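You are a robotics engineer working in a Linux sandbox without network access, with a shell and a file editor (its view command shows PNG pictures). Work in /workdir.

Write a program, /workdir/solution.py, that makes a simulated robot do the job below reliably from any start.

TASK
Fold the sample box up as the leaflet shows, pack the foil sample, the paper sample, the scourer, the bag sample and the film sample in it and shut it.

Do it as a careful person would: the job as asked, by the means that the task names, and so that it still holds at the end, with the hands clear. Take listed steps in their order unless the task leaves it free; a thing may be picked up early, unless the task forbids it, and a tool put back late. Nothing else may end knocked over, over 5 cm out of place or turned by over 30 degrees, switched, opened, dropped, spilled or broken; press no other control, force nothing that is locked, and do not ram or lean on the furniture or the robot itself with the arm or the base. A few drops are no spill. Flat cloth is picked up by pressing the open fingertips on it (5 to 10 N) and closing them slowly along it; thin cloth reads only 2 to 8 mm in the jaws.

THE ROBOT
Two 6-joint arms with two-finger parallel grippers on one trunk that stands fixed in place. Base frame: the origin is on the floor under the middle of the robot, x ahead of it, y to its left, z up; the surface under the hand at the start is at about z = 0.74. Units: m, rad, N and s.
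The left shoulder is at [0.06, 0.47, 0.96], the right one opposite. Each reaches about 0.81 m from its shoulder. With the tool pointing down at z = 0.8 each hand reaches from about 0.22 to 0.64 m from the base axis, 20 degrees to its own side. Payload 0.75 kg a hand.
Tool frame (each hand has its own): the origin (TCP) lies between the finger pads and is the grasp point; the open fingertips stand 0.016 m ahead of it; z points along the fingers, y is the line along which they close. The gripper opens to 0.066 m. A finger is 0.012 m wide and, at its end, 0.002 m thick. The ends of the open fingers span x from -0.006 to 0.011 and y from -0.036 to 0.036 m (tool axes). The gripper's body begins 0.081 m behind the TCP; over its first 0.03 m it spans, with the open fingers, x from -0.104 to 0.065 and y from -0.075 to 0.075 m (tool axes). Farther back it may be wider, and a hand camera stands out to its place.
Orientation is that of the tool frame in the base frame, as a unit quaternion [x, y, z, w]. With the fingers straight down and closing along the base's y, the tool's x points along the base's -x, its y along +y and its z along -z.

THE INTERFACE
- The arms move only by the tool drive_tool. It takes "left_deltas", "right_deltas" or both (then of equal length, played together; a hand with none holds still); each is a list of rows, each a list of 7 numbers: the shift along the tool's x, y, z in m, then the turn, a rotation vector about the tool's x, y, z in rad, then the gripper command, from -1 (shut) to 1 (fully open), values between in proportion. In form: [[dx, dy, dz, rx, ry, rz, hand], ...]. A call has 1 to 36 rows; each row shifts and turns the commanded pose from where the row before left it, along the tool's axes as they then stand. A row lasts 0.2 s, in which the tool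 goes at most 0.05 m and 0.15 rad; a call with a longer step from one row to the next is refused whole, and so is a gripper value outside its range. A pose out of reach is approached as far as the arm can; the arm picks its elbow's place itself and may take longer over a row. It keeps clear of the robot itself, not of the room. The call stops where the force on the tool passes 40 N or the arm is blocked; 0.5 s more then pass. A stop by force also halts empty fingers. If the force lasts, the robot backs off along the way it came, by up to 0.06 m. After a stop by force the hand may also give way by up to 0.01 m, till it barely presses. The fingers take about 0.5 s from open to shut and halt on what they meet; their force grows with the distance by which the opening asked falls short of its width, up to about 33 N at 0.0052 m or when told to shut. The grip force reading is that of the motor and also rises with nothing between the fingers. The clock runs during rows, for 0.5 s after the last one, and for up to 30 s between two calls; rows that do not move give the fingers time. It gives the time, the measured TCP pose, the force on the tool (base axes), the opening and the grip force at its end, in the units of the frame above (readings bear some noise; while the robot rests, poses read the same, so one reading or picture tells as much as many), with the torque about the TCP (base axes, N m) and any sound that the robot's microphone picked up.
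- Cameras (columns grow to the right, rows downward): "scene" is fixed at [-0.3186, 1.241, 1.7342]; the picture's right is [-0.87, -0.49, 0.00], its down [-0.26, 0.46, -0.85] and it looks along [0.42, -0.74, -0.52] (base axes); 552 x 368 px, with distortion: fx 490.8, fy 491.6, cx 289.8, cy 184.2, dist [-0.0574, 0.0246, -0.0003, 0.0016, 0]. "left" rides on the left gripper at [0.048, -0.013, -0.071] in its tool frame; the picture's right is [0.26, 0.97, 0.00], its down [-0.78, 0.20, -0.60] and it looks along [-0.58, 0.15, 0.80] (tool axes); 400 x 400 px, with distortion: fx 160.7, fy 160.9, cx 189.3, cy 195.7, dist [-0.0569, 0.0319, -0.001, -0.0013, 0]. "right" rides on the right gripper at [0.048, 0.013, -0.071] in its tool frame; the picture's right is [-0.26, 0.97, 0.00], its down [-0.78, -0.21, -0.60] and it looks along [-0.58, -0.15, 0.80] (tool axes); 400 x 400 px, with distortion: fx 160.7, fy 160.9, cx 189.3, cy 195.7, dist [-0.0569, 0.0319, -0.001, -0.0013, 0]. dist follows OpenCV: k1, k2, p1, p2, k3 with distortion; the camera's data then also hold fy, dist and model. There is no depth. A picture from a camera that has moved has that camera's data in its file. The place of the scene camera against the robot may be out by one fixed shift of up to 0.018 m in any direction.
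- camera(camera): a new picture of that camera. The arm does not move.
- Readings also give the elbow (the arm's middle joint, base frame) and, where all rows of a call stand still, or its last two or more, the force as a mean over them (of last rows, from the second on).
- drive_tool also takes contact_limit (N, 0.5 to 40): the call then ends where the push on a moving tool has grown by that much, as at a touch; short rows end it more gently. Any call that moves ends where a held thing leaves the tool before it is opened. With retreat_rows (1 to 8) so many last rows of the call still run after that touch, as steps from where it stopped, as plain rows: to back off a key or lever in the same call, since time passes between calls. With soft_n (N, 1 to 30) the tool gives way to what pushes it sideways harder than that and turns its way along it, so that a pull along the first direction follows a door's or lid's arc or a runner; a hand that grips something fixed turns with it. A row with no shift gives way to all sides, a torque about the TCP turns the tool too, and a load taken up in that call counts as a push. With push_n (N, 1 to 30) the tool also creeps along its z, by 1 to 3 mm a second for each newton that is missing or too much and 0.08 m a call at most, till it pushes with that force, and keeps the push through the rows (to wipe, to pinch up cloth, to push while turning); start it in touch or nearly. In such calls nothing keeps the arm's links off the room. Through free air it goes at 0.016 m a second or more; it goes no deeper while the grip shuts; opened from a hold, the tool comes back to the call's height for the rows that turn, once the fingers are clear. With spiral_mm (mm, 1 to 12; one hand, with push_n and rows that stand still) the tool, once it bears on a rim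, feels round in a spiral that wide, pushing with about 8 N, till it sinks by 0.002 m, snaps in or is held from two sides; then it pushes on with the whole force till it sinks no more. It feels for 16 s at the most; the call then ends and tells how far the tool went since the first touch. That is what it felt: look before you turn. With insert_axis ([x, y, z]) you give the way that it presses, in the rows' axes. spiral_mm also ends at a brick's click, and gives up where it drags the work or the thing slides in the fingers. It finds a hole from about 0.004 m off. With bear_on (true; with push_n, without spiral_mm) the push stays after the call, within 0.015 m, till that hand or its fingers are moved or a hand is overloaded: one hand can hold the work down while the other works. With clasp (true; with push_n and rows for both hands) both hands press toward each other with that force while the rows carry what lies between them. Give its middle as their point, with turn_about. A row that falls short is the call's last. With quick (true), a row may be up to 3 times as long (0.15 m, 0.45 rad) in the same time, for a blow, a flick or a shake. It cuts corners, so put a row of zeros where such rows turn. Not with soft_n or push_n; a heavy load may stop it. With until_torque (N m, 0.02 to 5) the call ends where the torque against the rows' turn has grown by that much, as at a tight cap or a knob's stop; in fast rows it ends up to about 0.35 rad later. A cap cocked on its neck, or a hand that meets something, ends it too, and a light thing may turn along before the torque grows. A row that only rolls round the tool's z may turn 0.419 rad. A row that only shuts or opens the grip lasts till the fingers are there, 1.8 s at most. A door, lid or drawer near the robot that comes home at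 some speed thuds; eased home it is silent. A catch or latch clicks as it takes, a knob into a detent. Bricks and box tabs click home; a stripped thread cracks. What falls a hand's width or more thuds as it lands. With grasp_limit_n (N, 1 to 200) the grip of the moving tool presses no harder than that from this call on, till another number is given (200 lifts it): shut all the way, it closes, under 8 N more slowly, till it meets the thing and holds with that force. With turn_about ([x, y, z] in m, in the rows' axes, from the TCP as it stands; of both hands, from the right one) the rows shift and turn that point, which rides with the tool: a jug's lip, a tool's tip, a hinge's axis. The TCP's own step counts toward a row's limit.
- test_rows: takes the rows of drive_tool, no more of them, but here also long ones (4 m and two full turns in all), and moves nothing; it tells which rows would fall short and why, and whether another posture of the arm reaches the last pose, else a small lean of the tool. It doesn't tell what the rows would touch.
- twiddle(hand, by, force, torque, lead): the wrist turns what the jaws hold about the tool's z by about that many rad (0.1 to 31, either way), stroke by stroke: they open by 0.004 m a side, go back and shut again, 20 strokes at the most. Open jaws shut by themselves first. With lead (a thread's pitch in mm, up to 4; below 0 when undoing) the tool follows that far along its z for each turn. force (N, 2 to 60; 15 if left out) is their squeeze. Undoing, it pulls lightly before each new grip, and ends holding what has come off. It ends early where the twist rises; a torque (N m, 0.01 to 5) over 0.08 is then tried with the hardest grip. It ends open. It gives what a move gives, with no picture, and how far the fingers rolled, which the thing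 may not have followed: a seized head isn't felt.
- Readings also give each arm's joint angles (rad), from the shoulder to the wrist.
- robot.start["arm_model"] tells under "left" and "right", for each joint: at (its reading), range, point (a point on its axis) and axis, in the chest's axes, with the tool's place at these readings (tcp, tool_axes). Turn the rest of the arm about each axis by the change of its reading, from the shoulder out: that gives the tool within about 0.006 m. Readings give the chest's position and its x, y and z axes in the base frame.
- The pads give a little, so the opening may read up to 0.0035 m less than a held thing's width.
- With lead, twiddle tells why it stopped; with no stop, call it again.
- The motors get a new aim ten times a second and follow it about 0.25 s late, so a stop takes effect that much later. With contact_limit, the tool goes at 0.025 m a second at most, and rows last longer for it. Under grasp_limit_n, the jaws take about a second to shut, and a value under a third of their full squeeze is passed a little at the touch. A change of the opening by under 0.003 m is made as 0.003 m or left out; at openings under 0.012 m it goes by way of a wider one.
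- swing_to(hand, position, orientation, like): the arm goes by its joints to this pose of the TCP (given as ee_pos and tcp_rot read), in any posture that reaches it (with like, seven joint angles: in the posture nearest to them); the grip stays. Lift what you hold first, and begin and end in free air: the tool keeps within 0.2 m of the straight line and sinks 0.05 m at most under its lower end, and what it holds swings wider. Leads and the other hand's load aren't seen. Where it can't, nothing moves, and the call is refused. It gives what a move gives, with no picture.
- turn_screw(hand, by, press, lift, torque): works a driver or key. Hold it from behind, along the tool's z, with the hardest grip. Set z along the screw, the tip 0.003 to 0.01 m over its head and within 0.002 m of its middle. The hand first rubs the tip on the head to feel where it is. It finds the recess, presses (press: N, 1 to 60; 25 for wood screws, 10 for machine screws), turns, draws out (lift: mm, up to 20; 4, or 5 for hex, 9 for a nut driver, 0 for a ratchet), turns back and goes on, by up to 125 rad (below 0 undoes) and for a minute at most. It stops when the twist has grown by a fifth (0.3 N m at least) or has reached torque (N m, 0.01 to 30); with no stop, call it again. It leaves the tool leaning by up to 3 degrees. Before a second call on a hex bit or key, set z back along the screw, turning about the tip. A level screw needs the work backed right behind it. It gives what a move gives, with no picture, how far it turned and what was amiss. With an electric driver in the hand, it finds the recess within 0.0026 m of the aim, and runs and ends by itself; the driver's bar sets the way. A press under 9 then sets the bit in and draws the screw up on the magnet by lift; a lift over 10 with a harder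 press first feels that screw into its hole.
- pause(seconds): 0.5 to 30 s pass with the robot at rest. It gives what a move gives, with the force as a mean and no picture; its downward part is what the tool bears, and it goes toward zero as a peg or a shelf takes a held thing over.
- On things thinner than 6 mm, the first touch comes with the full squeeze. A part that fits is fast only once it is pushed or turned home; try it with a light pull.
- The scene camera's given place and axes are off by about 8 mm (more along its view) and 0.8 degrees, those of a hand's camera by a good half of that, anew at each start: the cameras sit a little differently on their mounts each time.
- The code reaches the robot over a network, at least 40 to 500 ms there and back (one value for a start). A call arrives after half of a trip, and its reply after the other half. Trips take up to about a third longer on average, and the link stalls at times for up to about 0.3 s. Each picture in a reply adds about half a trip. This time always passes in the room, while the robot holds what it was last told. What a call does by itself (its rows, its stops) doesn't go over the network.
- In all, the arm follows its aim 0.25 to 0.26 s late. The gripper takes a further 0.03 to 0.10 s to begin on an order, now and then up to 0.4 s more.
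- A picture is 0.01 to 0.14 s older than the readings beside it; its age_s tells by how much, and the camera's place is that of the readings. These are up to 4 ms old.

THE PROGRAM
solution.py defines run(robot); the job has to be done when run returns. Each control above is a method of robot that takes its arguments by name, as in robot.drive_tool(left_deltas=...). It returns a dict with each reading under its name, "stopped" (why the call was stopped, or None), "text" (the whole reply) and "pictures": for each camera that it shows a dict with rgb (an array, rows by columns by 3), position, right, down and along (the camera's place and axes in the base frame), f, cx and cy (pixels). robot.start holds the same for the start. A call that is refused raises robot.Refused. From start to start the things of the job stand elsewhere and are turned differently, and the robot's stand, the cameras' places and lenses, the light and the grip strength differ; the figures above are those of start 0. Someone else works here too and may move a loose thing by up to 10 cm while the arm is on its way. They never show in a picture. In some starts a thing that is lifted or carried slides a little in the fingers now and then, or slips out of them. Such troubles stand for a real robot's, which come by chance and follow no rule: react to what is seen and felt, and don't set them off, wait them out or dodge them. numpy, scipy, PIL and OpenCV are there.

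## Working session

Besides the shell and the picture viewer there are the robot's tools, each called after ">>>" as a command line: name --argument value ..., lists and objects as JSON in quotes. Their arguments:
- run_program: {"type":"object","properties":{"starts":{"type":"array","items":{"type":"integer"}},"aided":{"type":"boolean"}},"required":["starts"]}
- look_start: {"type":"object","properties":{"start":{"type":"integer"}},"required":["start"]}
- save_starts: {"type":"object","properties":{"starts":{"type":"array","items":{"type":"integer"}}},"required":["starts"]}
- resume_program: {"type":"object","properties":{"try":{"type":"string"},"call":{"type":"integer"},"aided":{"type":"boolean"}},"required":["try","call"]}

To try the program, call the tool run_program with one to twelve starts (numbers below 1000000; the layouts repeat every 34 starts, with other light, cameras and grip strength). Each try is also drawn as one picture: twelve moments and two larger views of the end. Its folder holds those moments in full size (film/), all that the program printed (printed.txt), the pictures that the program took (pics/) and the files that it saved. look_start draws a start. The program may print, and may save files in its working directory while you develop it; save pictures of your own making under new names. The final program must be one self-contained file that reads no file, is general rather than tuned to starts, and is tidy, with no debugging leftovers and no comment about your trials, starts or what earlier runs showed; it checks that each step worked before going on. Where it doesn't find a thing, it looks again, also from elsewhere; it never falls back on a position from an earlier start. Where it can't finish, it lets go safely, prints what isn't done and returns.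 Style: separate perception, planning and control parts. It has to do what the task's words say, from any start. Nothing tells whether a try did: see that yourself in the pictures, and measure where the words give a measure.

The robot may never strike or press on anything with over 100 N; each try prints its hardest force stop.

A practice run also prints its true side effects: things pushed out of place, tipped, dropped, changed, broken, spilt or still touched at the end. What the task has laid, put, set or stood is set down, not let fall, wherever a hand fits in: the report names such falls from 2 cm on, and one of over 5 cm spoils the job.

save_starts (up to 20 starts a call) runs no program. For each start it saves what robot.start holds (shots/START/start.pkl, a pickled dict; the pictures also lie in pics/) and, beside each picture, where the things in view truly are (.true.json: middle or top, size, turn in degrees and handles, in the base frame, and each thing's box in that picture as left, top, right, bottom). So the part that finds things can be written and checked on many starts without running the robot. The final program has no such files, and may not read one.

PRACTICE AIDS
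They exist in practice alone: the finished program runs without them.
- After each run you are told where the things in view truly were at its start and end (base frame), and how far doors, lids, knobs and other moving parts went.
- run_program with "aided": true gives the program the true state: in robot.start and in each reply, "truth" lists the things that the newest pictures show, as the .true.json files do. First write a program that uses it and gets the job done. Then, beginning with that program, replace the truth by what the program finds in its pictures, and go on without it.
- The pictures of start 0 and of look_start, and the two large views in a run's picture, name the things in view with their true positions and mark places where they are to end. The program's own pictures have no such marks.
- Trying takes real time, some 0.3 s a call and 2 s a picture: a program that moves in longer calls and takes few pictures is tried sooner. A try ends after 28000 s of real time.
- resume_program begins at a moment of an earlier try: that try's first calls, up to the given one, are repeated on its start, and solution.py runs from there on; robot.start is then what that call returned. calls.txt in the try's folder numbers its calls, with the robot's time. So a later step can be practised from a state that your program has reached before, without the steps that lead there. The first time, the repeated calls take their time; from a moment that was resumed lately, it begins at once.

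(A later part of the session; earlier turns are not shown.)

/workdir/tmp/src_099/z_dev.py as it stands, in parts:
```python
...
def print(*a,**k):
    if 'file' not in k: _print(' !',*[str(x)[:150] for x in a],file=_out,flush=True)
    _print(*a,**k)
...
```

```bash
cd /workdir && python3 - <<'E'
from PIL import Image
import glob,re
fs=sorted(glob.glob('runs/099_start57/pics/*.png'),key=lambda f:int(re.findall(r'(\d+)_\w+\.png',f)[0]))
print(fs[-6:])
ims=[Image.open(f).convert('RGB').resize((600,600)) for f in fs[-3:]]
W=Image.new('RGB',(1800,600))
for i,m in enumerate(ims): W.paste(m,(600*i,0))
W.save('tmp/v.png')
E
cat src/f_job.py
```

```text
['runs/099_start57/pics/693_right.png', 'runs/099_start57/pics/710_right.png', 'runs/099_start57/pics/712_right.png', 'runs/099_start57/pics/714_right.png', 'runs/099_start57/pics/745_right.png', 'runs/099_start57/pics/747_right.png']
# ======================================================================================================
# The job
# ======================================================================================================

# The box is worked on at three places, each within reach of both hands: near the robot for its far side,
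# further out for the other creases, and in between for packing.
FAR_STATION, MAIN_STATION, PACK_STATION = np.array([(335, 25, -1), (420, 30, -3), (390, 30, 0)], float)
PLACED, STRAYED = (10, 14, 4), (15, 20, 6.5)      # how near to its station it is put, and how far it may stray
PARKED = {"left": frame(aim(-30, 10), (360, 330, 980)), "right": frame(aim(30, 10), (360, -330, 980))}

# Tool poses (x, y, height, azimuth, lean, spin) over the flat blank that differ enough to show each joint's error.
CALIBRATION_POSES = {
    "left": [(370, 80, 270, 0, 0, 0), (300, -60, 200, -90, 30, 180), (360, 230, 300, -60, 60, -165),
             (460, 220, 140, -90, 45, -150), (310, 110, 170, -135, 60, -165), (310, 60, 200, -150, 60, -15),
             (390, 160, 110, -120, 60, 0), (320, 220, 110, -75, 30, 30), (440, 30, 170, 0, 60, 135),
             (460, 70, 110, -15, 45, 180)],
    "right": [(370, -80, 270, 0, 0, 0), (340, -90, 300, 150, 60, 180), (410, -250, 140, 90, 60, -135),
              (340, -250, 140, 45, 15, 90), (300, 10, 140, 90, 45, 90), (380, -230, 110, 90, 60, 105),
              (320, -10, 110, 120, 60, 15), (450, -150, 170, 150, 15, -15), (400, -60, 170, -30, 45, 165),
              (460, -190, 300, 0, 45, -105)]}

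# Views for finding samples (x, y, azimuth, lean): first the usual ones, then those for when one is missing.
SURVEYS = {"left": ([(450, 240, 90, 5), (450, 400, 90, 15)], [(580, 310, 45, 25), (330, 310, 90, 10), (420, 90, -45, 15)]),
           "right": ([(450, -310, -90, 5), (450, -450, -90, 15), (450, -590, -90, 35)],
                     [(580, -420, -60, 25), (330, -420, -90, 15), (420, -170, 45, 10), (400, -40, 45, 20)])}
SURVEY_AREAS = {"left": (220, 790, -60, 520), "right": (220, 790, -700, 120)}

# Views of the box, one from over the part of interest and one from across the box: the share of that part's x
# and the distance along y from it at which the view is aimed, and the tool's distance, azimuth, lean and spin.
BOX_VIEWS = {"left": [(0.4, 30, 255, -40, 18, 35), (-0.35, 20, 235, -90, 30, 0)],
             "right": [(0.4, -30, 255, 40, 18, -35), (-0.35, -20, 235, 90, 30, 0)]}

SidePlan = namedtuple("SidePlan", "station flip lift_at lift_to sweep_at sweep_to lean front_hold back_hold")
SIDE_PLANS = {"far": SidePlan(FAR_STATION, 1, 62, 39, 55, 158, -20,
                              Hold((-32, -47), 90, 27, 0, 24, 50), Hold((-30, 45), -90, 33, 0, 14, 50)),
              "near": SidePlan(MAIN_STATION, -1, -55, 36, -50, 163, 10,
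                               Hold((12, -55), 70, 30, 180, 25, 4), Hold((24, 25), -65, 32, -90, 16, 4))}
FRONT_HOLD = Hold((0, -55), 90, 28, 180, 20, 4)
LID_HOLD = Hold((10, -120), -85, 46, 0, 24, 2)
EAR_GRIPS = {"far front ear": (1, -12), "far back ear": (-1, 12), "near front ear": (-1, 10), "near back ear": (1, -5)}
FLOOR_HOLD = Hold((0, -10), -90, 28, 180, 20, 2)
LIFTED = 10.5               # a panel raised by this angle has room for a finger under its edge


class Job:
    """The steps of the job, each repeated until a look shows that it has worked."""

    def __init__(self, robot):
        self.link = Link(robot)
        self.arms = self.link.arms
        self.left, self.right = self.arms.values()
        self.roles = dict.fromkeys(HANDS, "working")      # or "parked", or the Hold that it keeps
        self.table_hues = dict.fromkeys(HANDS)
        self.surveys = {}
        self.box = Box((400, 10, 0))
        self.station = None                               # where the box is to be worked on
        self.lying = {}                                   # places of the samples on the table
        self.packed = {}                                  # poses, in the box frame, of those in the box
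        self.latched = False

    def steps(self):
        yield "find the blank and calibrate the arms", self.calibrate_arms
        yield "find the samples", self.find_samples
        yield "clear a space to work in", self.clear_space
        for end in ENDS:
            yield f"place the blank for its {end} side", lambda end=end: self.place_box(SIDE_PLANS[end].station)
            yield f"fold up the {end} side", lambda end=end: self.fold_side(end)
            yield f"fold in the {end} ears", lambda end=end: self.fold_ears(end)
        yield "raise the front wall", self.raise_front_wall
        yield "roll the inner wall over and latch it", self.latch_inner_wall
        yield "place the box for its lid", lambda: self.place_box(MAIN_STATION)
        yield "crease the lid's wings and flap", self.fold_wings_and_flap
        yield "raise the back wall", self.raise_back_wall
        yield "place the box for packing", lambda: self.place_box(PACK_STATION)
        for kind in KINDS:
            yield f"pack the {kind.name}", lambda kind=kind: self.pack(kind)
        yield "shut the lid", self.shut

    def until(self, done, action, tries=4, loose=None):
        """Repeats an action until it has had its effect. After a mishap the hands back off and look afresh."""
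        reason, shaken = "it did not take", False
        for attempt in range(tries + 1):
            try:
                if shaken:
                    self.back_off()
                    if loose is not None:
                        self.overview(loose)
                    shaken = False
                if done():
                    return
                if attempt < tries:
                    action()
            except Trouble as trouble:
                reason, shaken = str(trouble), True
                print("Backing off:", reason)
        raise Trouble(reason)

    # ---- who does what

    def other(self, arm):
        return self.right if arm is self.left else self.left

    def free(self, arm):
        """Ends an arm's hold, if it has one, so that it can work."""
        if isinstance(self.roles[arm.hand], Hold):
            arm.rise(100)
        self.roles[arm.hand] = "working"
        return arm

    def park(self, arm):
        if self.roles[arm.hand] != "parked":
            self.free(arm).swing(PARKED[arm.hand])
            self.roles[arm.hand] = "parked"

    def alone(self, arm):
        """An arm, with the other one out of its way."""
        self.park(self.other(arm))
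        return self.free(arm)

    def helped(self, arm, hold):
        """An arm, with the other one holding the box down for it."""
        helper = self.other(arm)
        if self.roles[helper.hand] != hold:
            self.park(arm)
            hold_down(self.free(helper), self.box, hold)
            self.roles[helper.hand] = hold
        return self.free(arm)

    def back_off(self):
        """Lets go of the card and takes both hands up and away."""
        for arm in self.arms.values():
            if self.roles[arm.hand] != "parked":
                self.roles[arm.hand], arm.carrying = "working", None
                arm.restart()
                arm.stay(gap=min(OPEN, arm.gap + 14), wait=2)
                arm.rise(max(5.0, TABLE + 150 - arm.goal[2, 3]))
        for arm in self.arms.values():
            self.park(arm)

    # ---- looking

    def view(self, arm):
        return arm.photograph(self.table_hues[arm.hand])[0]

    def box_views(self, arm, panels):
        """Views of the box that favour these panels."""
        middles = [apply(inverse(self.box.pose) @ pose, [*PANELS[name].outline.mean(0), 0])
                   for name, pose in zip(PANELS, self.box.frames()) if name in panels]
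        x, y, _ = np.mean(middles or [(0, -60 * arm.sign, 0)], 0)
        views, higher = [], max(0.0, Box.shape.placed(self.box.frames())[:, 2].max() - TABLE - 150)
        for share, offset, height, *orientation in BOX_VIEWS[arm.hand]:
            pose = self.box.pose @ view_pose((share * x, 0.7 * y + offset, 0), aim(*orientation), height + higher)
            arm.swing(drawn_in(arm, pose, 570))
            views.append(self.view(arm))
        return views

    def update_box(self, views, loose):
        box = track_box(views, self.box, loose)
        if box_agreement(views, box) < 0.85:
            searched = track_box(views, search_box(views, self.box, 120, 30), loose)
            box = max(box, searched, key=lambda box: box_agreement(views, box))
            if box_agreement(views, box) < 0.7:
                raise Trouble("the box does not look as it should")
        ears = [name for name in loose if name.endswith(" ear") and box.angles[name] > -15 and loose[name][1] > 90]
        self.box = box.changed(angles={ear: angle_by_contrast(views, box, ear, -15, 110) for ear in ears})

    def look(self, arm, loose=None, expected=None):
        """Measures the box's place, and the creases in `loose` within their ranges."""
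        self.box = self.box.changed(angles=expected)
        self.update_box(self.box_views(arm, loose or {}), loose or {})

    def overview(self, loose):
        views = [view for arm in self.arms.values() for view in self.box_views(self.alone(arm), loose)]
        self.update_box(views, loose)

    def calibrate_arms(self):
        """Finds each arm's errors from views of the flat blank. If that is moved meanwhile, the views are retaken."""
        for _ in range(3):
            shots, misfits = [], []
            for hand, poses in CALIBRATION_POSES.items():
                arm, found = self.alone(self.arms[hand]), False
                for x, y, height, *orientation in poses:
                    try:
                        arm.swing(frame(aim(*orientation), (x, y, TABLE + height)))
                    except Trouble:
                        continue
                    if arm.gap < OPEN - 3:
                        arm.stay(gap=OPEN, wait=2)
                    view, q = arm.photograph(self.table_hues[hand])
                    guess = self.box if found else search_box([view], self.box, 130, 42)
                    edges = match_blank(view, guess)
                    if edges is not None:
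                        self.table_hues[hand], found = view.table_hue, True
                        shots.append((arm, q, view, edges))
                        self.box, misfits = calibrate(shots, guess)
            good = [shot for shot, misfit in zip(shots, misfits) if misfit < 1]
            if all(sum(shot[0] is arm for shot in good) >= 7 for arm in self.arms.values()):
                self.box, _ = calibrate(good, self.box)
                return
            for arm in self.arms.values():
                arm.errors = np.zeros(18)
        raise Trouble("the views of the blank do not agree")

    def survey(self, arm, spots):
        views = []
        for x, y, *orientation in spots:
            arm.swing(view_pose((x, y, TABLE), aim(*orientation), 270))
            views.append(self.view(arm))
        return views

    def find(self, views, kind, area):
        """A sample's place within an area, where it may also lie on or in the box; None if the views don't show it."""
        clues = [Clues(view, kind, self.box, self.packed) for view in views]
        place = find_sample(clues, area)
        base = 0 if place is None else self.resting(kind, place)[2, 3] - kind.pose(place)[2, 3]
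        return find_sample(clues, around(place, 70), base) if base else place

    def seek(self, kinds):
        """Looks over one side of the table for these samples, from more places if one is missing."""
        arm, views = self.alone(self.arms[kinds[0].hand]), []
        for spots in SURVEYS[arm.hand]:
            views += self.survey(arm, spots)
            if arm is self.right:
                arm.barriers = [LEAFLET, wall_obstacle(find_wall(views))]
            found = {kind: self.find(views, kind, SURVEY_AREAS[arm.hand]) for kind in kinds}
            if all(place is not None for place in found.values()):
                self.surveys[arm.hand] = views
                self.lying.update(found)
                return
        raise Trouble("cannot find the " + " or the ".join(kind.name for kind in kinds if found[kind] is None))

    def find_samples(self):
        for hand in reversed(HANDS):
            kinds = [kind for kind in KINDS if kind.hand == hand]
            self.until(lambda: kinds[0] in self.lying, lambda: self.seek(kinds), 2)

    def spot(self, arm, kind):
        """Looks for a sample from where the hand is. Tells how far it lies from where it was thought to."""
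        known = self.lying[kind]
        place = self.find([self.view(arm)], kind, around(known, 120))
        if place is None:
            self.seek([kind])
            return np.inf
        place[2] = known[2] + wrap(place[2] - known[2], 180)
        self.lying[kind] = place
        return np.linalg.norm(place - known)

    # ---- carrying samples

    def packed_obstacles(self):
        return [sample_obstacle(kind, self.box.pose @ pose) for kind, pose in self.packed.items()]

    def sample_obstacles(self, without):
        lying = [sample_obstacle(kind, kind.pose(place)) for kind, place in self.lying.items() if kind is not without]
        return lying + self.packed_obstacles()

    def resting(self, kind, place):
        return resting_pose(kind, place, box_obstacles(self.box) + self.packed_obstacles())

    def plan(self, kind, places, rough):
        arm, source = self.arms[kind.hand], self.resting(kind, self.lying[kind])
        obstacles = FURNITURE + arm.barriers + box_obstacles(self.box) + self.sample_obstacles(kind)
        return plan_carry(arm, kind, source, [self.resting(kind, place) for place in places], obstacles, rough)

    def carry(self, kind, plan, height, aside=(0, 0)):
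        """Takes a sample to the plan's target. Tells whether it did; if the sample has moved, it doesn't."""
        arm = self.alone(self.arms[kind.hand])

        def take():
            return self.resting(kind, self.lying[kind]) @ plan.grip.take

        arm.opening = opening_for(kind)
        arm.glide(lookout(arm, take()))
        if self.spot(arm, kind) > 18:
            return False
        for _ in range(3):
            arm.move(above(arm, take(), 42))
            off = self.spot(arm, kind)
            if off > 18:
                return False
            if off < 4:
                break
        try:
            pick_up(arm, kind, take())
            set_down(arm, plan.target @ plan.grip.held, height, aside)
        finally:
            if arm.carrying:        # the way was barred: it goes back to where it lay
                arm.restart()
                set_down(arm, take(), height)
        self.lying[kind] = np.r_[plan.target[:2, 3], bearing(plan.target[:2, 0])]
        return True

    def set_aside(self, kind, barred):
        """Moves a sample to a free place within easy reach."""
        arm = self.arms[kind.hand]
        places = parking_places(arm, kind, self.lying[kind], self.sample_obstacles(kind), barred,
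                                lambda points: shows_bare_table(self.surveys[kind.hand], points))
        plan = self.plan(kind, places, True)
        if plan is None:
            raise Trouble(f"there is no way to take the {kind.name}")
        if self.carry(kind, plan, 70):
            self.spot(arm, kind)

    def clear_space(self):
        barred = keep_out([self.box.place, FAR_STATION, MAIN_STATION])
        for kind in reversed(KINDS):
            self.until(lambda: clearances(footprint(kind, self.lying[kind]), barred).min() > 0,
                       lambda: self.set_aside(kind, barred), 5)

    def pack(self, kind):
        def settle(pose):
            self.packed[kind] = inverse(self.box.pose) @ pose
            del self.lying[kind]

        def action():
            arm, source = self.alone(self.arms[kind.hand]), self.resting(kind, self.lying[kind])
            slot = apply(self.box.pose, (*kind.slot, 0))[:2]
            plan = self.plan(kind, [np.r_[slot, self.box.place[2] + turn] for turn in (90, -90)], False)
            if lies_inside(kind, source, self.box) and (plan is None or distance(source, plan.target) < 12):
                settle(source)
            elif plan is None:
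                self.set_aside(kind, keep_out([self.box.place] * 2))
            elif self.carry(kind, plan, 118 if arm is self.left else 168, 10 * self.box.pose[:2, 1]):
                if Clues(self.view(arm), kind, self.box, self.packed).show(plan.target):
                    settle(plan.target)
                else:
                    self.seek([kind])

        self.until(lambda: kind in self.packed, action, 8, {"back wall": (0, 44)})

    # ---- folding

    def drag_box(self):
        def easy_spot(arm, ys):
            def cost(spot):
                poses = [fingertip_at(on_table(*place), (*spot, CARD), DOWN) for place in (self.box.place, self.station)]
                awkward = max(max(arm.stretch(pose) - 535, abs(pose[0, 3] - 385) - 95, 0) for pose in poses)
                return awkward + (abs(spot[0]) - 2 * abs(spot[1])) / 20

            return min(itertools.product(range(-60, 61, 20), ys), key=cost)

        flat_to = 165 if front_slope(self.box) < 8 else 105 if self.box.angles["front wall"] < 5 else 30
        rows = {self.left: range(30, flat_to + 1, 15), self.right: range(-270, -179, 15)}
        drag(self.box, self.station, {self.free(arm): easy_spot(arm, ys) for arm, ys in rows.items()})

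    def box_within(self, tolerance):
        return (np.abs(self.box.place - self.station) < tolerance).all()

    def place_box(self, station):
        def action():
            if self.latched:
                shift_box(self.alone(self.left), self.box, station)
            else:
                self.drag_box()
            self.box = self.box.changed(station)
            self.look(self.alone(self.left))

        self.station = station
        self.look(self.alone(self.left))
        self.until(lambda: self.box_within(PLACED), action, 6, {})

    def work(self, done, action, loose, tries=4):
        """Repeats a move on the box until it has had its effect, putting the box back first whenever it has strayed."""
        def placed_action():
            nonlocal tolerance
            if not self.box_within(tolerance):
                self.place_box(self.station)
            tolerance = PLACED      # after a mishap, the next try starts from the exact place
            action()
            tolerance = STRAYED

        tolerance = STRAYED
        self.until(done, placed_action, tries, loose)

    def raise_edge(self, arm, name, along, flip, top, inset=None):
        """Lifts a flat panel's edge far enough for a finger to get under it, squeezing harder if it slips."""
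        def action():
            squeeze, aside = next(variants)
            lift(self.alone(arm), self.box, name, along + aside, flip, top, squeeze, inset)
            self.look(arm, loose, {name: 15})

        loose, variants = {name: (0, 44)}, iter([(9, 0), (12, 0), (14, -10), (16, 10), (11, -5), (18, 5)])
        self.work(lambda: self.box.angles[name] > LIFTED, action, loose, 6)

    def fold_side(self, end):
        """A side must not end up leaning inward, where a wing would land on it; so a second sweep is a shorter one."""
        def action():
            top = plan.sweep_to if self.box.angles[side] < 70 else 148
            overfold(self.helped(self.left, plan.front_hold), self.right, self.box, side, plan.sweep_at, plan.flip, top, plan.lean)
            self.look(self.left, loose, {side: 86, **dict.fromkeys(ears, -25)})

        plan, side, ears = SIDE_PLANS[end], f"{end} side", [f"{end} front ear", f"{end} back ear"]
        loose = {side: (0, 110), **dict.fromkeys(ears, (-60, 20))}
        self.raise_edge(self.left, side, plan.lift_at, plan.flip, plan.lift_to)
        self.work(lambda: self.box.angles[side] > 78, action, loose)

    def fold_ears(self, end):
        plan = SIDE_PLANS[end]
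        for arm, ear, hold in ((self.left, f"{end} front ear", plan.front_hold), (self.right, f"{end} back ear", plan.back_hold)):
            def action():
                if self.box.angles[ear] < 58:
                    twist_ear(self.helped(arm, hold), self.box, ear)
                    self.look(arm, loose, {ear: 76})
                else:
                    nip_ear(self.helped(arm, hold), self.box, ear, *EAR_GRIPS[ear])
                    self.look(arm, loose, {ear: 90})

            loose = {ear: (-60, 110), f"{end} side": (60, 110)}
            self.look(self.helped(arm, hold), {ear: (-60, 20)})
            self.work(lambda: self.box.angles[ear] > 84, action, loose, 7)

    def raise_front_wall(self):
        def turn():
            turn_inner_wall(self.helped(self.left, FRONT_HOLD), self.box)
            self.look(self.left, {"inner wall": (0, 90)}, {"inner wall": 57})

        def hoist():
            hoist_front_wall(self.helped(self.left, FRONT_HOLD), self.box)
            self.look(self.left, loose, {"front wall": 20})

        loose = {"front wall": (0, 50), "inner wall": (0, 90)}
        self.raise_edge(self.left, "inner wall", 0, 1, 45, inset=5)
        self.work(lambda: front_slope(self.box) > 42, turn, loose)
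        self.work(lambda: self.box.angles["front wall"] > 14, hoist, loose)

    def latch_inner_wall(self):
        def action():
            if not self.link.clicked:
                roll_front_wall(self.helped(self.left, FRONT_HOLD), self.box)
                latch_front_wall(self.left, self.free(self.right), self.box)
            if self.link.clicked:
                self.look(self.alone(self.left), {"front wall": (40, 94)}, square)
                self.latched = self.link.clicked = self.box.angles["front wall"] > 78
            if not self.latched:
                self.look(self.alone(self.left), loose, {"front wall": 54, "wall top": 36, "inner wall": 72})

        square = dict.fromkeys(["front wall", "wall top", "inner wall", "far side", "near side", "far front ear", "near front ear"], 90)
        loose, self.link.clicked = {"front wall": (10, 90), "inner wall": (50, 110)}, False
        self.work(lambda: self.latched, action, loose, 5)
        self.box = self.box.changed(angles=square)

    def fold_wings_and_flap(self):
        def fold(name, least, move):
            def action():
                move(self.helped(self.right, LID_HOLD))
                self.look(self.right, loose, {name: least + 9})

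            loose = {name: (0, 120)}
            self.work(lambda: self.box.angles[name] > least, action, loose)

        for name, along in (("near wing", 245), ("far wing", -245), ("flap", 0)):
            self.raise_edge(self.right, name, along, -1, 33)
        fold("near wing", 83, lambda arm: overfold(arm, self.left, self.box, "near wing", 225, -1, 175))
        fold("far wing", 83, lambda arm: overfold(arm, self.left, self.box, "far wing", -225, 1, 175))
        fold("flap", 45, lambda arm: crease_flap(arm, self.box))

    def raise_back_wall(self):
        def action():
            hoist_back_wall(self.helped(self.right, FLOOR_HOLD), self.box)
            self.look(self.right, {"back wall": (0, 44)}, {"back wall": 18})

        self.work(lambda: self.box.angles["back wall"] > 14, action, {"back wall": (0, 60)})

    def shut(self):
        def action():
            self.park(self.right)
            box, self.box = self.box, self.box.changed(angles={"back wall": 40, "lid": 35})   # where a loose lid springs to
            shut_lid(self.free(self.left), self.free(self.right), box)
            self.look(self.alone(self.right), loose, {"back wall": 89, "lid": 91, "flap": 88, "far wing": 90, "near wing": 90})

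        loose = {"lid": (0, 94), "back wall": (10, 94), "flap": (44, 92)}
        self.look(self.alone(self.right))
        self.work(lambda: self.box.angles["back wall"] + self.box.angles["lid"] > 175, action, loose, 3)
        self.park(self.right)


def run(robot):
    job = Job(robot)
    steps = list(job.steps())
    for number, (name, step) in enumerate(steps):
        try:
            step()
        except Trouble as trouble:
            print(f"Could not {name}: {trouble}.")
            print("Not done:", "; ".join(name for name, _ in steps[number:]))
            with contextlib.suppress(Trouble):
                job.back_off()
            return
    print("The box is folded, packed and shut.")
```

View /workdir/tmp/v.png

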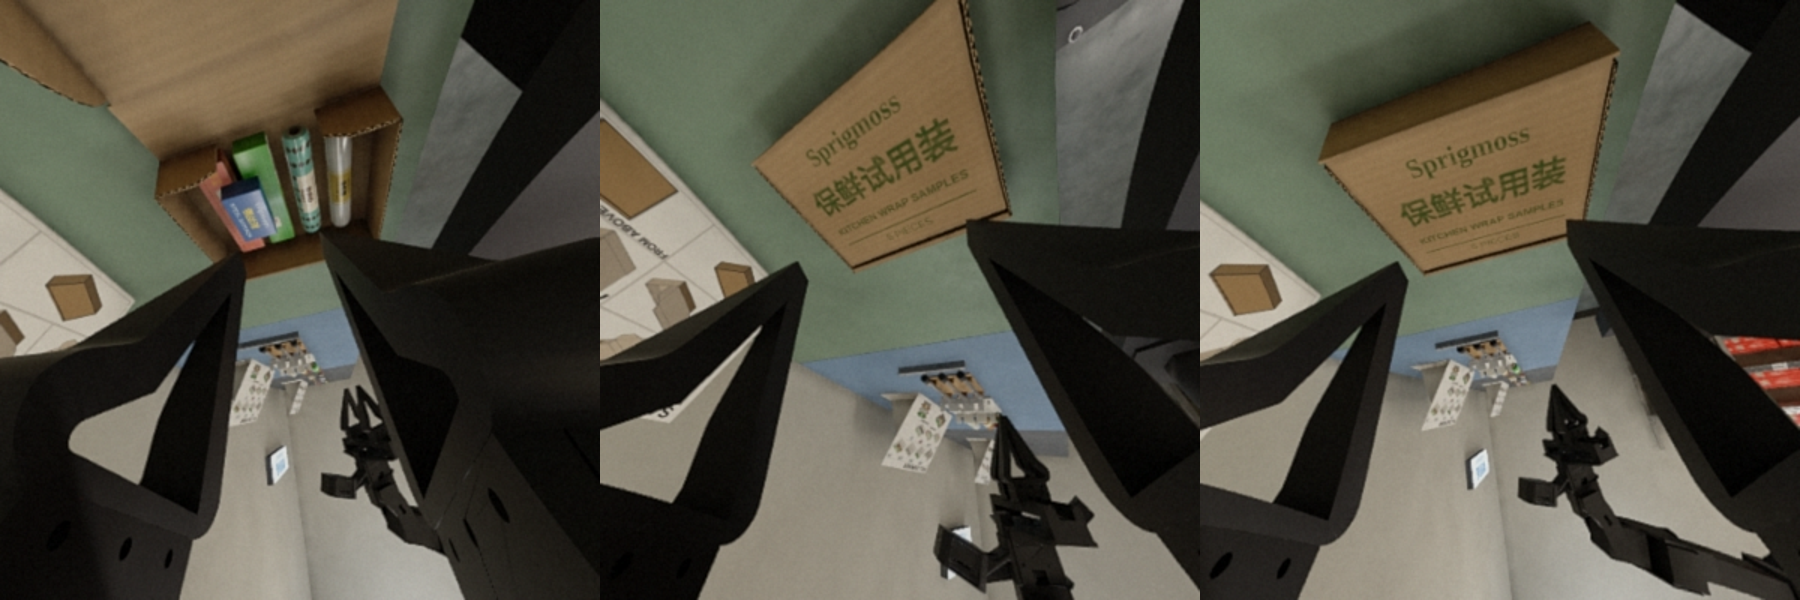

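```bash
cd /workdir && cat mk.sh && awk 'length>120 {print FILENAME":"FNR": "length}' src/[a-f]_*.py | wc -l; cat src/a_geometry.py src/b_models.py
```

```text
#!/bin/sh
# sh mk.sh [final | STOP [RUN CALL]]
cd /workdir; cat src/[a-f]_*.py > solution.py
[ "$1" = final ] && exit
cat src/z_dev.py >> solution.py
if [ -n "$2" ]; then echo "RESUME=('$2',$3)" >> solution.py; else echo "RESUME=None" >> solution.py; fi
echo "STOP='$1'" >> solution.py
[ -f src/zz_exp.py ] && cat src/zz_exp.py >> solution.py
exit 0
32
"""Folds the sample box, packs the five samples into it and shuts it.

Lengths are in millimetres, forces in newtons and angles in degrees, except joint angles (radians).
Poses are 4 x 4 matrices in the base frame. The box frame stands on the table under the middle of the
box's floor, with y toward the front wall, x away from the robot and z up.

Parts: geometry, models (arm, box, samples), perception, planning, control, and the job itself.
"""
import contextlib
import itertools
import re
from collections import namedtuple
from functools import lru_cache

import cv2
import numpy as np
from scipy.ndimage import map_coordinates
from scipy.spatial.transform import Rotation


class Trouble(Exception):
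    """A step did not work out."""


# ======================================================================================================
# Geometry
# ======================================================================================================

TABLE = 740.0
UP = np.array([0.0, 0.0, 1.0])
DOWN = np.diag([-1.0, 1.0, -1.0])


def sin(degrees):
    return np.sin(np.radians(degrees))


def cos(degrees):
    return np.cos(np.radians(degrees))


def polar(degrees):
    return np.array([cos(degrees), sin(degrees)])


def bearing(vector):
    return np.degrees(np.arctan2(vector[1], vector[0]))


def wrap(degrees, period=360):
    return (degrees + period / 2) % period - period / 2


def turned(vector):
    """Rotation matrix of a rotation vector (radians)."""
    return cv2.Rodrigues(np.asarray(vector, float))[0]


def turn_of(rotation):
    """Rotation vector (radians) of a rotation matrix."""
    return Rotation.from_matrix(rotation).as_rotvec()


def rot(axis, degrees):
    return turned(np.radians(degrees) * np.eye(3)["xyz".index(axis)])


def frame(rotation=None, origin=(0, 0, 0)):
    pose = np.eye(4)
    pose[:3, 3] = origin
    if rotation is not None:
        pose[:3, :3] = rotation
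    return pose


def shift(x=0.0, y=0.0, z=0.0):
    return frame(None, (x, y, z))


def on_table(x, y, yaw, height=0.0):
    return frame(rot("z", yaw), (x, y, TABLE + height))


def inverse(pose):
    return frame(pose[:3, :3].T, -pose[:3, :3].T @ pose[:3, 3])


def apply(pose, points):
    return np.asarray(points) @ pose[:3, :3].T + pose[:3, 3]


def between(first, last, part):
    turn = turn_of(first[:3, :3].T @ last[:3, :3])
    return frame(first[:3, :3] @ turned(part * turn), (1 - part) * first[:3, 3] + part * last[:3, 3])


def distance(first, last):
    return np.linalg.norm((last - first)[:3, 3])


def step_count(first, last, step, turn):
    """Steps of at most `step` mm and `turn` radians that lead from one pose to another."""
    angle = np.linalg.norm(turn_of(first[:3, :3].T @ last[:3, :3]))
    return int(max(1, np.ceil(distance(first, last) / step), np.ceil(angle / turn)))


def robust_fit(residuals, guess, prior, spread, scale, rounds=2):
    """Gauss-Newton fit with outliers damped beyond `scale` and a normal prior on the values."""
    values, spread = np.array(guess, float), np.asarray(spread, float)
    for _ in range(rounds):
        errors = residuals(values)
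        slopes = np.stack([(residuals(values + nudge) - errors) * 1e3 for nudge in np.diag(spread) * 1e-3], 1)
        weights = 1 / (scale ** 2 + errors ** 2) / 4
        normal = slopes.T @ (slopes * weights[:, None]) + np.eye(len(values))
        values -= spread * np.linalg.solve(normal, slopes.T @ (weights * errors) + (values - prior) / spread)
    return values


# ======================================================================================================
# Models
# ======================================================================================================

HANDS = ("left", "right")


class Linkage:
    """Kinematics of one arm, with the errors by which the true arm differs from its readings.

    `errors` holds six joint offsets, the turn and shift of the camera on its mount, and the turn and
    shift of the shoulder.
    """
    UPPER, FORE, HAND = np.array([59.55, 0.0, 300.0]), 300.0, 199.8
    LIMITS = np.array([[-3.054, -1.815, 0.035, -3.054, -1.833, -3.054], [3.054, 1.222, 3.106, 3.054, 2.199, 3.054]])
    ERROR_SPREAD = np.repeat([0.07, 0.01, 5.0, 0.02, 8.0], [6, 3, 3, 3, 3])
    STIFFNESS = np.array([200, 245, 245, 60, 85, 15.0])

    def __init__(self, hand):
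        self.sign = -1 if hand == "left" else 1
        self.shoulder = np.array([60.0, -470.0 * self.sign, 960.0])
        self.errors = np.zeros(18)
        self.mount = np.eye(4)

    def chain(self, q):
        """Tool pose as read at these joint angles, and a point on and the direction of each joint's axis."""
        s = self.sign
        swivel = turned([0, 0, s * q[0]])
        elbow = self.shoulder + swivel @ turned([0, q[1], 0]) @ self.UPPER
        forearm = swivel @ turned([0, q[1] + q[2], 0])
        wrist = elbow + self.FORE * forearm[:, 2]
        rolled = forearm @ turned([0, 0, s * q[3]])
        tool = rolled @ turned([0, q[4], 0]) @ turned([0, 0, s * q[5]])
        points = np.array([self.shoulder, self.shoulder, elbow, wrist, wrist, wrist])
        axes = np.array([s * UP, swivel[:, 1], swivel[:, 1], s * forearm[:, 2], rolled[:, 1], s * tool[:, 2]])
        return frame(tool, wrist + self.HAND * tool[:, 2]), points, axes

    def read_pose(self, q):
        return self.chain(q)[0]

    def jacobian(self, q):
        tool, points, axes = self.chain(q)
        return np.cross(axes, tool[:3, 3] - points).T

    def stand(self, errors):
        return frame(turned(errors[12:15]), self.shoulder + errors[15:]) @ shift(*-self.shoulder)

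    def true_pose(self, q, errors=None):
        errors = self.errors if errors is None else errors
        return self.stand(errors) @ self.read_pose(q + errors[:6])

    def camera_pose(self, q, errors=None):
        errors = self.errors if errors is None else errors
        return self.true_pose(q, errors) @ self.mount @ frame(turned(errors[6:9]), errors[9:12])

    def stretch(self, pose):
        """Distance of the wrist from the shoulder."""
        return np.linalg.norm(pose[:3, 3] - self.HAND * pose[:3, 2] - self.shoulder - self.errors[15:])

    def joints_for(self, pose, near=None):
        """Joint readings at which the tool truly has this pose, or None where there are none."""
        s, pose = self.sign, inverse(self.stand(self.errors)) @ pose
        wrist = pose[:3, 3] - self.HAND * pose[:3, 2] - self.shoulder
        upper, kink = np.linalg.norm(self.UPPER), np.arctan2(self.UPPER[0], self.UPPER[2])
        cosine = (wrist @ wrist - upper ** 2 - self.FORE ** 2) / (2 * upper * self.FORE)
        if abs(cosine) > 0.99:
            return None
        bend, swivel = np.arccos(cosine), np.arctan2(wrist[1], wrist[0])
        pitch = np.arctan2(np.hypot(*wrist[:2]), wrist[2]) - np.arctan2(self.FORE * np.sin(bend), upper + self.FORE * cosine)
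        m = (turned([0, 0, swivel]) @ turned([0, pitch + bend, 0])).T @ pose[:3, :3]
        postures = [np.array([s * swivel, pitch - kink, bend + kink, s * np.arctan2(k * m[1, 2], k * m[0, 2]),
                              k * np.arccos(np.clip(m[2, 2], -1, 1)), s * np.arctan2(k * m[2, 1], -k * m[2, 0])])
                    - self.errors[:6] for k in (1, -1)]
        q = postures[0] if near is None else min(postures, key=lambda q: np.abs(q - near).max())
        return q if self.room(q) > 0.01 else None

    def room(self, q):
        """Least distance of a joint from its limit."""
        return min((q - self.LIMITS[0]).min(), (self.LIMITS[1] - q).min())

    def lead(self, q, sense, force):
        """Angles by which the aim has to lead the soft joints to overcome weight and friction and to push."""
        tool, points, axes = self.chain(q)
        masses = [((points[1] + points[2]) / 2, 0.8, 2), ((points[2] + points[3]) / 2, 0.9, 3),
                  (points[3] + 70 * tool[:3, 2], 0.8, 6)]
        weight = np.zeros(6)
        for centre, mass, carriers in masses:
            weight[:carriers] += (np.cross(centre - points, -9.8e-3 * mass * UP) * axes).sum(1)[:carriers]
        push = self.jacobian(q).T @ force / 1000
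        sag = np.array([0, -5.5 - 2.4 * weight[1], -4.7, -20 * weight[3], -1.2 - 12 * weight[4], 0])
        friction = np.array([2.8, 7.5 + 1.6 * abs(weight[1] - push[1]), 7.5, 2.8, 4.4, 2.8])
        return (sag + sense * friction * (0.6 if force.any() else 1)) / 1000 + push / self.STIFFNESS


class Shape:
    """A solid made of convex pieces, given by points along their edges and the edges' directions."""

    def __init__(self, pieces, spacing):
        rows = []
        for number, (part, outline, low, high) in enumerate(pieces):
            rims = [np.c_[outline, np.full(len(outline), z)] for z in (low, high)]
            edges = [*zip(*rims)] + [edge for rim in rims for edge in zip(rim, np.roll(rim, -1, 0))]
            for first, last in edges:
                length = np.linalg.norm(last - first)
                count = int(np.ceil(length / spacing))
                rows += [np.r_[first + (last - first) * k / count, (last - first) / length, number, part, k > 0]
                         for k in range(count)]
        rows = np.array(rows)
        self.points, self.directions = rows[:, :3], rows[:, 3:6]
        self.pieces = [np.flatnonzero(rows[:, 6] == number) for number in range(len(pieces))]
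        self.parts, self.plain = rows[:, 7].astype(int), rows[:, 8] > 0

    def placed(self, frames, chosen=slice(None), along=0.0):
        """The edge points, moved `along` their edges, with each part in its frame."""
        frames = frames[self.parts[chosen]]
        points = self.points[chosen] + along * self.directions[chosen]
        return np.einsum("nij,nj->ni", frames[:, :3, :3], points) + frames[:, :3, 3]


def rectangle(x0, x1, y0, y1):
    return np.array([(x0, y0), (x1, y0), (x1, y1), (x0, y1)], float)


Panel = namedtuple("Panel", "parent outward hinge outline")
CARD = 3.0
ENDS = {"far": 1, "near": -1}


def blank_panels():
    """The flat blank: each panel's parent, the direction it points in, its hinge's distance and its outline."""
    panels = {
        "floor": Panel(None, 0, 0, rectangle(-109, 109, -89, 89)),
        "front wall": Panel("floor", 90, 89, rectangle(-107, 107, 89, 144.3)),
        "wall top": Panel("front wall", 90, 144.3, rectangle(-106.8, 106.8, 144.3, 151)),
        "inner wall": Panel("wall top", 90, 151, np.array([(-106.5, 151), (106.5, 151), (104, 203.8), (-104, 203.8)])),
        "back wall": Panel("floor", -90, 89, rectangle(-107, 107, -144, -89)),
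        "lid": Panel("back wall", -90, 144, rectangle(-104.4, 104.4, -312, -144)),
        "flap": Panel("lid", -90, 312, np.array([(-101, -312), (101, -312), (88, -361), (-88, -361)])),
    }
    ear = np.array([(109, 85.6), (164.4, 85.6), (162, 127), (152.7, 146.3), (109, 146)])
    wing = np.array([(104.4, -149.7), (120.2, -156), (132.7, -168.6), (144.5, -187.1), (152, -203.1),
                     (152, -288.4), (104.4, -308)])
    for end, sign in ENDS.items():
        panels[f"{end} side"] = Panel("floor", 90 - 90 * sign, 109, rectangle(109 * sign, 164.4 * sign, -85.6, 85.6))
        panels[f"{end} front ear"] = Panel(f"{end} side", 90, 85.6, ear * [sign, 1])
        panels[f"{end} back ear"] = Panel(f"{end} side", -90, 85.6, ear * [sign, -1])
        panels[f"{end} wing"] = Panel("lid", 90 - 90 * sign, 104.4, wing * [sign, 1])
    return panels


PANELS = blank_panels()
TABS = [np.array([(43, 203.8), (75, 203.8), (72, 206.9), (46, 206.9)]) * [sign, 1] for sign in (1, -1)]


def panel_width(name):
    """How far a panel extends from its hinge."""
    panel = PANELS[name]
    return (panel.outline @ polar(panel.outward)).max() - panel.hinge


class Box:
    """The box's place on the table and the angle of each of its creases."""
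    shape = Shape([(k, panel.outline, 0, CARD) for k, panel in enumerate(PANELS.values())]
                  + [(list(PANELS).index("inner wall"), tab, 0, CARD) for tab in TABS], 6)

    def __init__(self, place, angles=None):
        self.place = np.array(place, float)
        self.angles = {**dict.fromkeys(PANELS, 0.0), **(angles or {})}

    @property
    def pose(self):
        return on_table(*self.place)

    def changed(self, place=None, angles=None):
        return Box(self.place if place is None else place, {**self.angles, **(angles or {})})

    def frames(self):
        """For each panel, the transform from the flat blank to the base frame."""
        frames = {None: self.pose}
        for name, panel in PANELS.items():
            out = np.r_[polar(panel.outward), 0]
            pivot = panel.hinge * out + CARD / 2 * UP
            fold = turned(np.radians(self.angles[name]) * np.array([out[1], -out[0], 0]))
            frames[name] = frames[panel.parent] @ frame(fold, pivot - fold @ pivot)
        return np.array([frames[name] for name in PANELS])


class Kind:
    """One of the things to pack: its size, its hand, its telling colour and its place in the box."""

    def __init__(self, name, size, rolled, hand, hues, share, slot):
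        self.name, self.hand, self.hues, self.share, self.slot = name, hand, hues, share, slot
        self.length, self.width, self.height = self.size = np.array(size, float)
        section = rectangle(-0.5, 0.5, -0.5, 0.5) if not rolled else polar(np.arange(0, 360, 30)).T / 2
        cuts = np.linspace(-0.5, 0.5, 5) * self.length
        self.shape = Shape([(0, section * self.size[1:], low, high) for low, high in zip(cuts, cuts[1:])], 4)
        self.shape.points, self.shape.directions = np.roll(self.shape.points, 1, 1), np.roll(self.shape.directions, 1, 1)

    def pose(self, place, base=0.0):
        """Pose of its middle, x along its length, when it lies at a place `base` above the table."""
        return on_table(*place, base + self.height / 2)


# hues: bounds (low, high, low, high) of log(R/G) and log(B/G) against the table's; share: how much of the
# thing has that colour; slot: its x and y in the box frame (the scourer's is on top of the two cartons).
KINDS = [
    Kind("foil sample", (140, 34, 22), False, "left", [(0.40, 1.6, -0.9, 0.3), (0.2, 0.4, 0.02, 0.3)], 0.5, (62, -10)),
    Kind("paper sample", (140, 34, 22), False, "left", [(-1.2, 0.02, -3.0, -0.25)], 0.4, (19, -14)),
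    Kind("scourer", (70, 42, 22), False, "right", [(-1.6, 0.05, 0.36, 2.0)], 0.4, (41, -20)),
    Kind("bag sample", (135, 26, 26), True, "right", [(-0.9, -0.10, 0.05, 0.34)], 0.2, (-25, -14)),
    Kind("film sample", (135, 26, 26), True, "right", [(0.10, 0.42, -2.5, -0.30)], 0.08, (-64, -10)),
]
```

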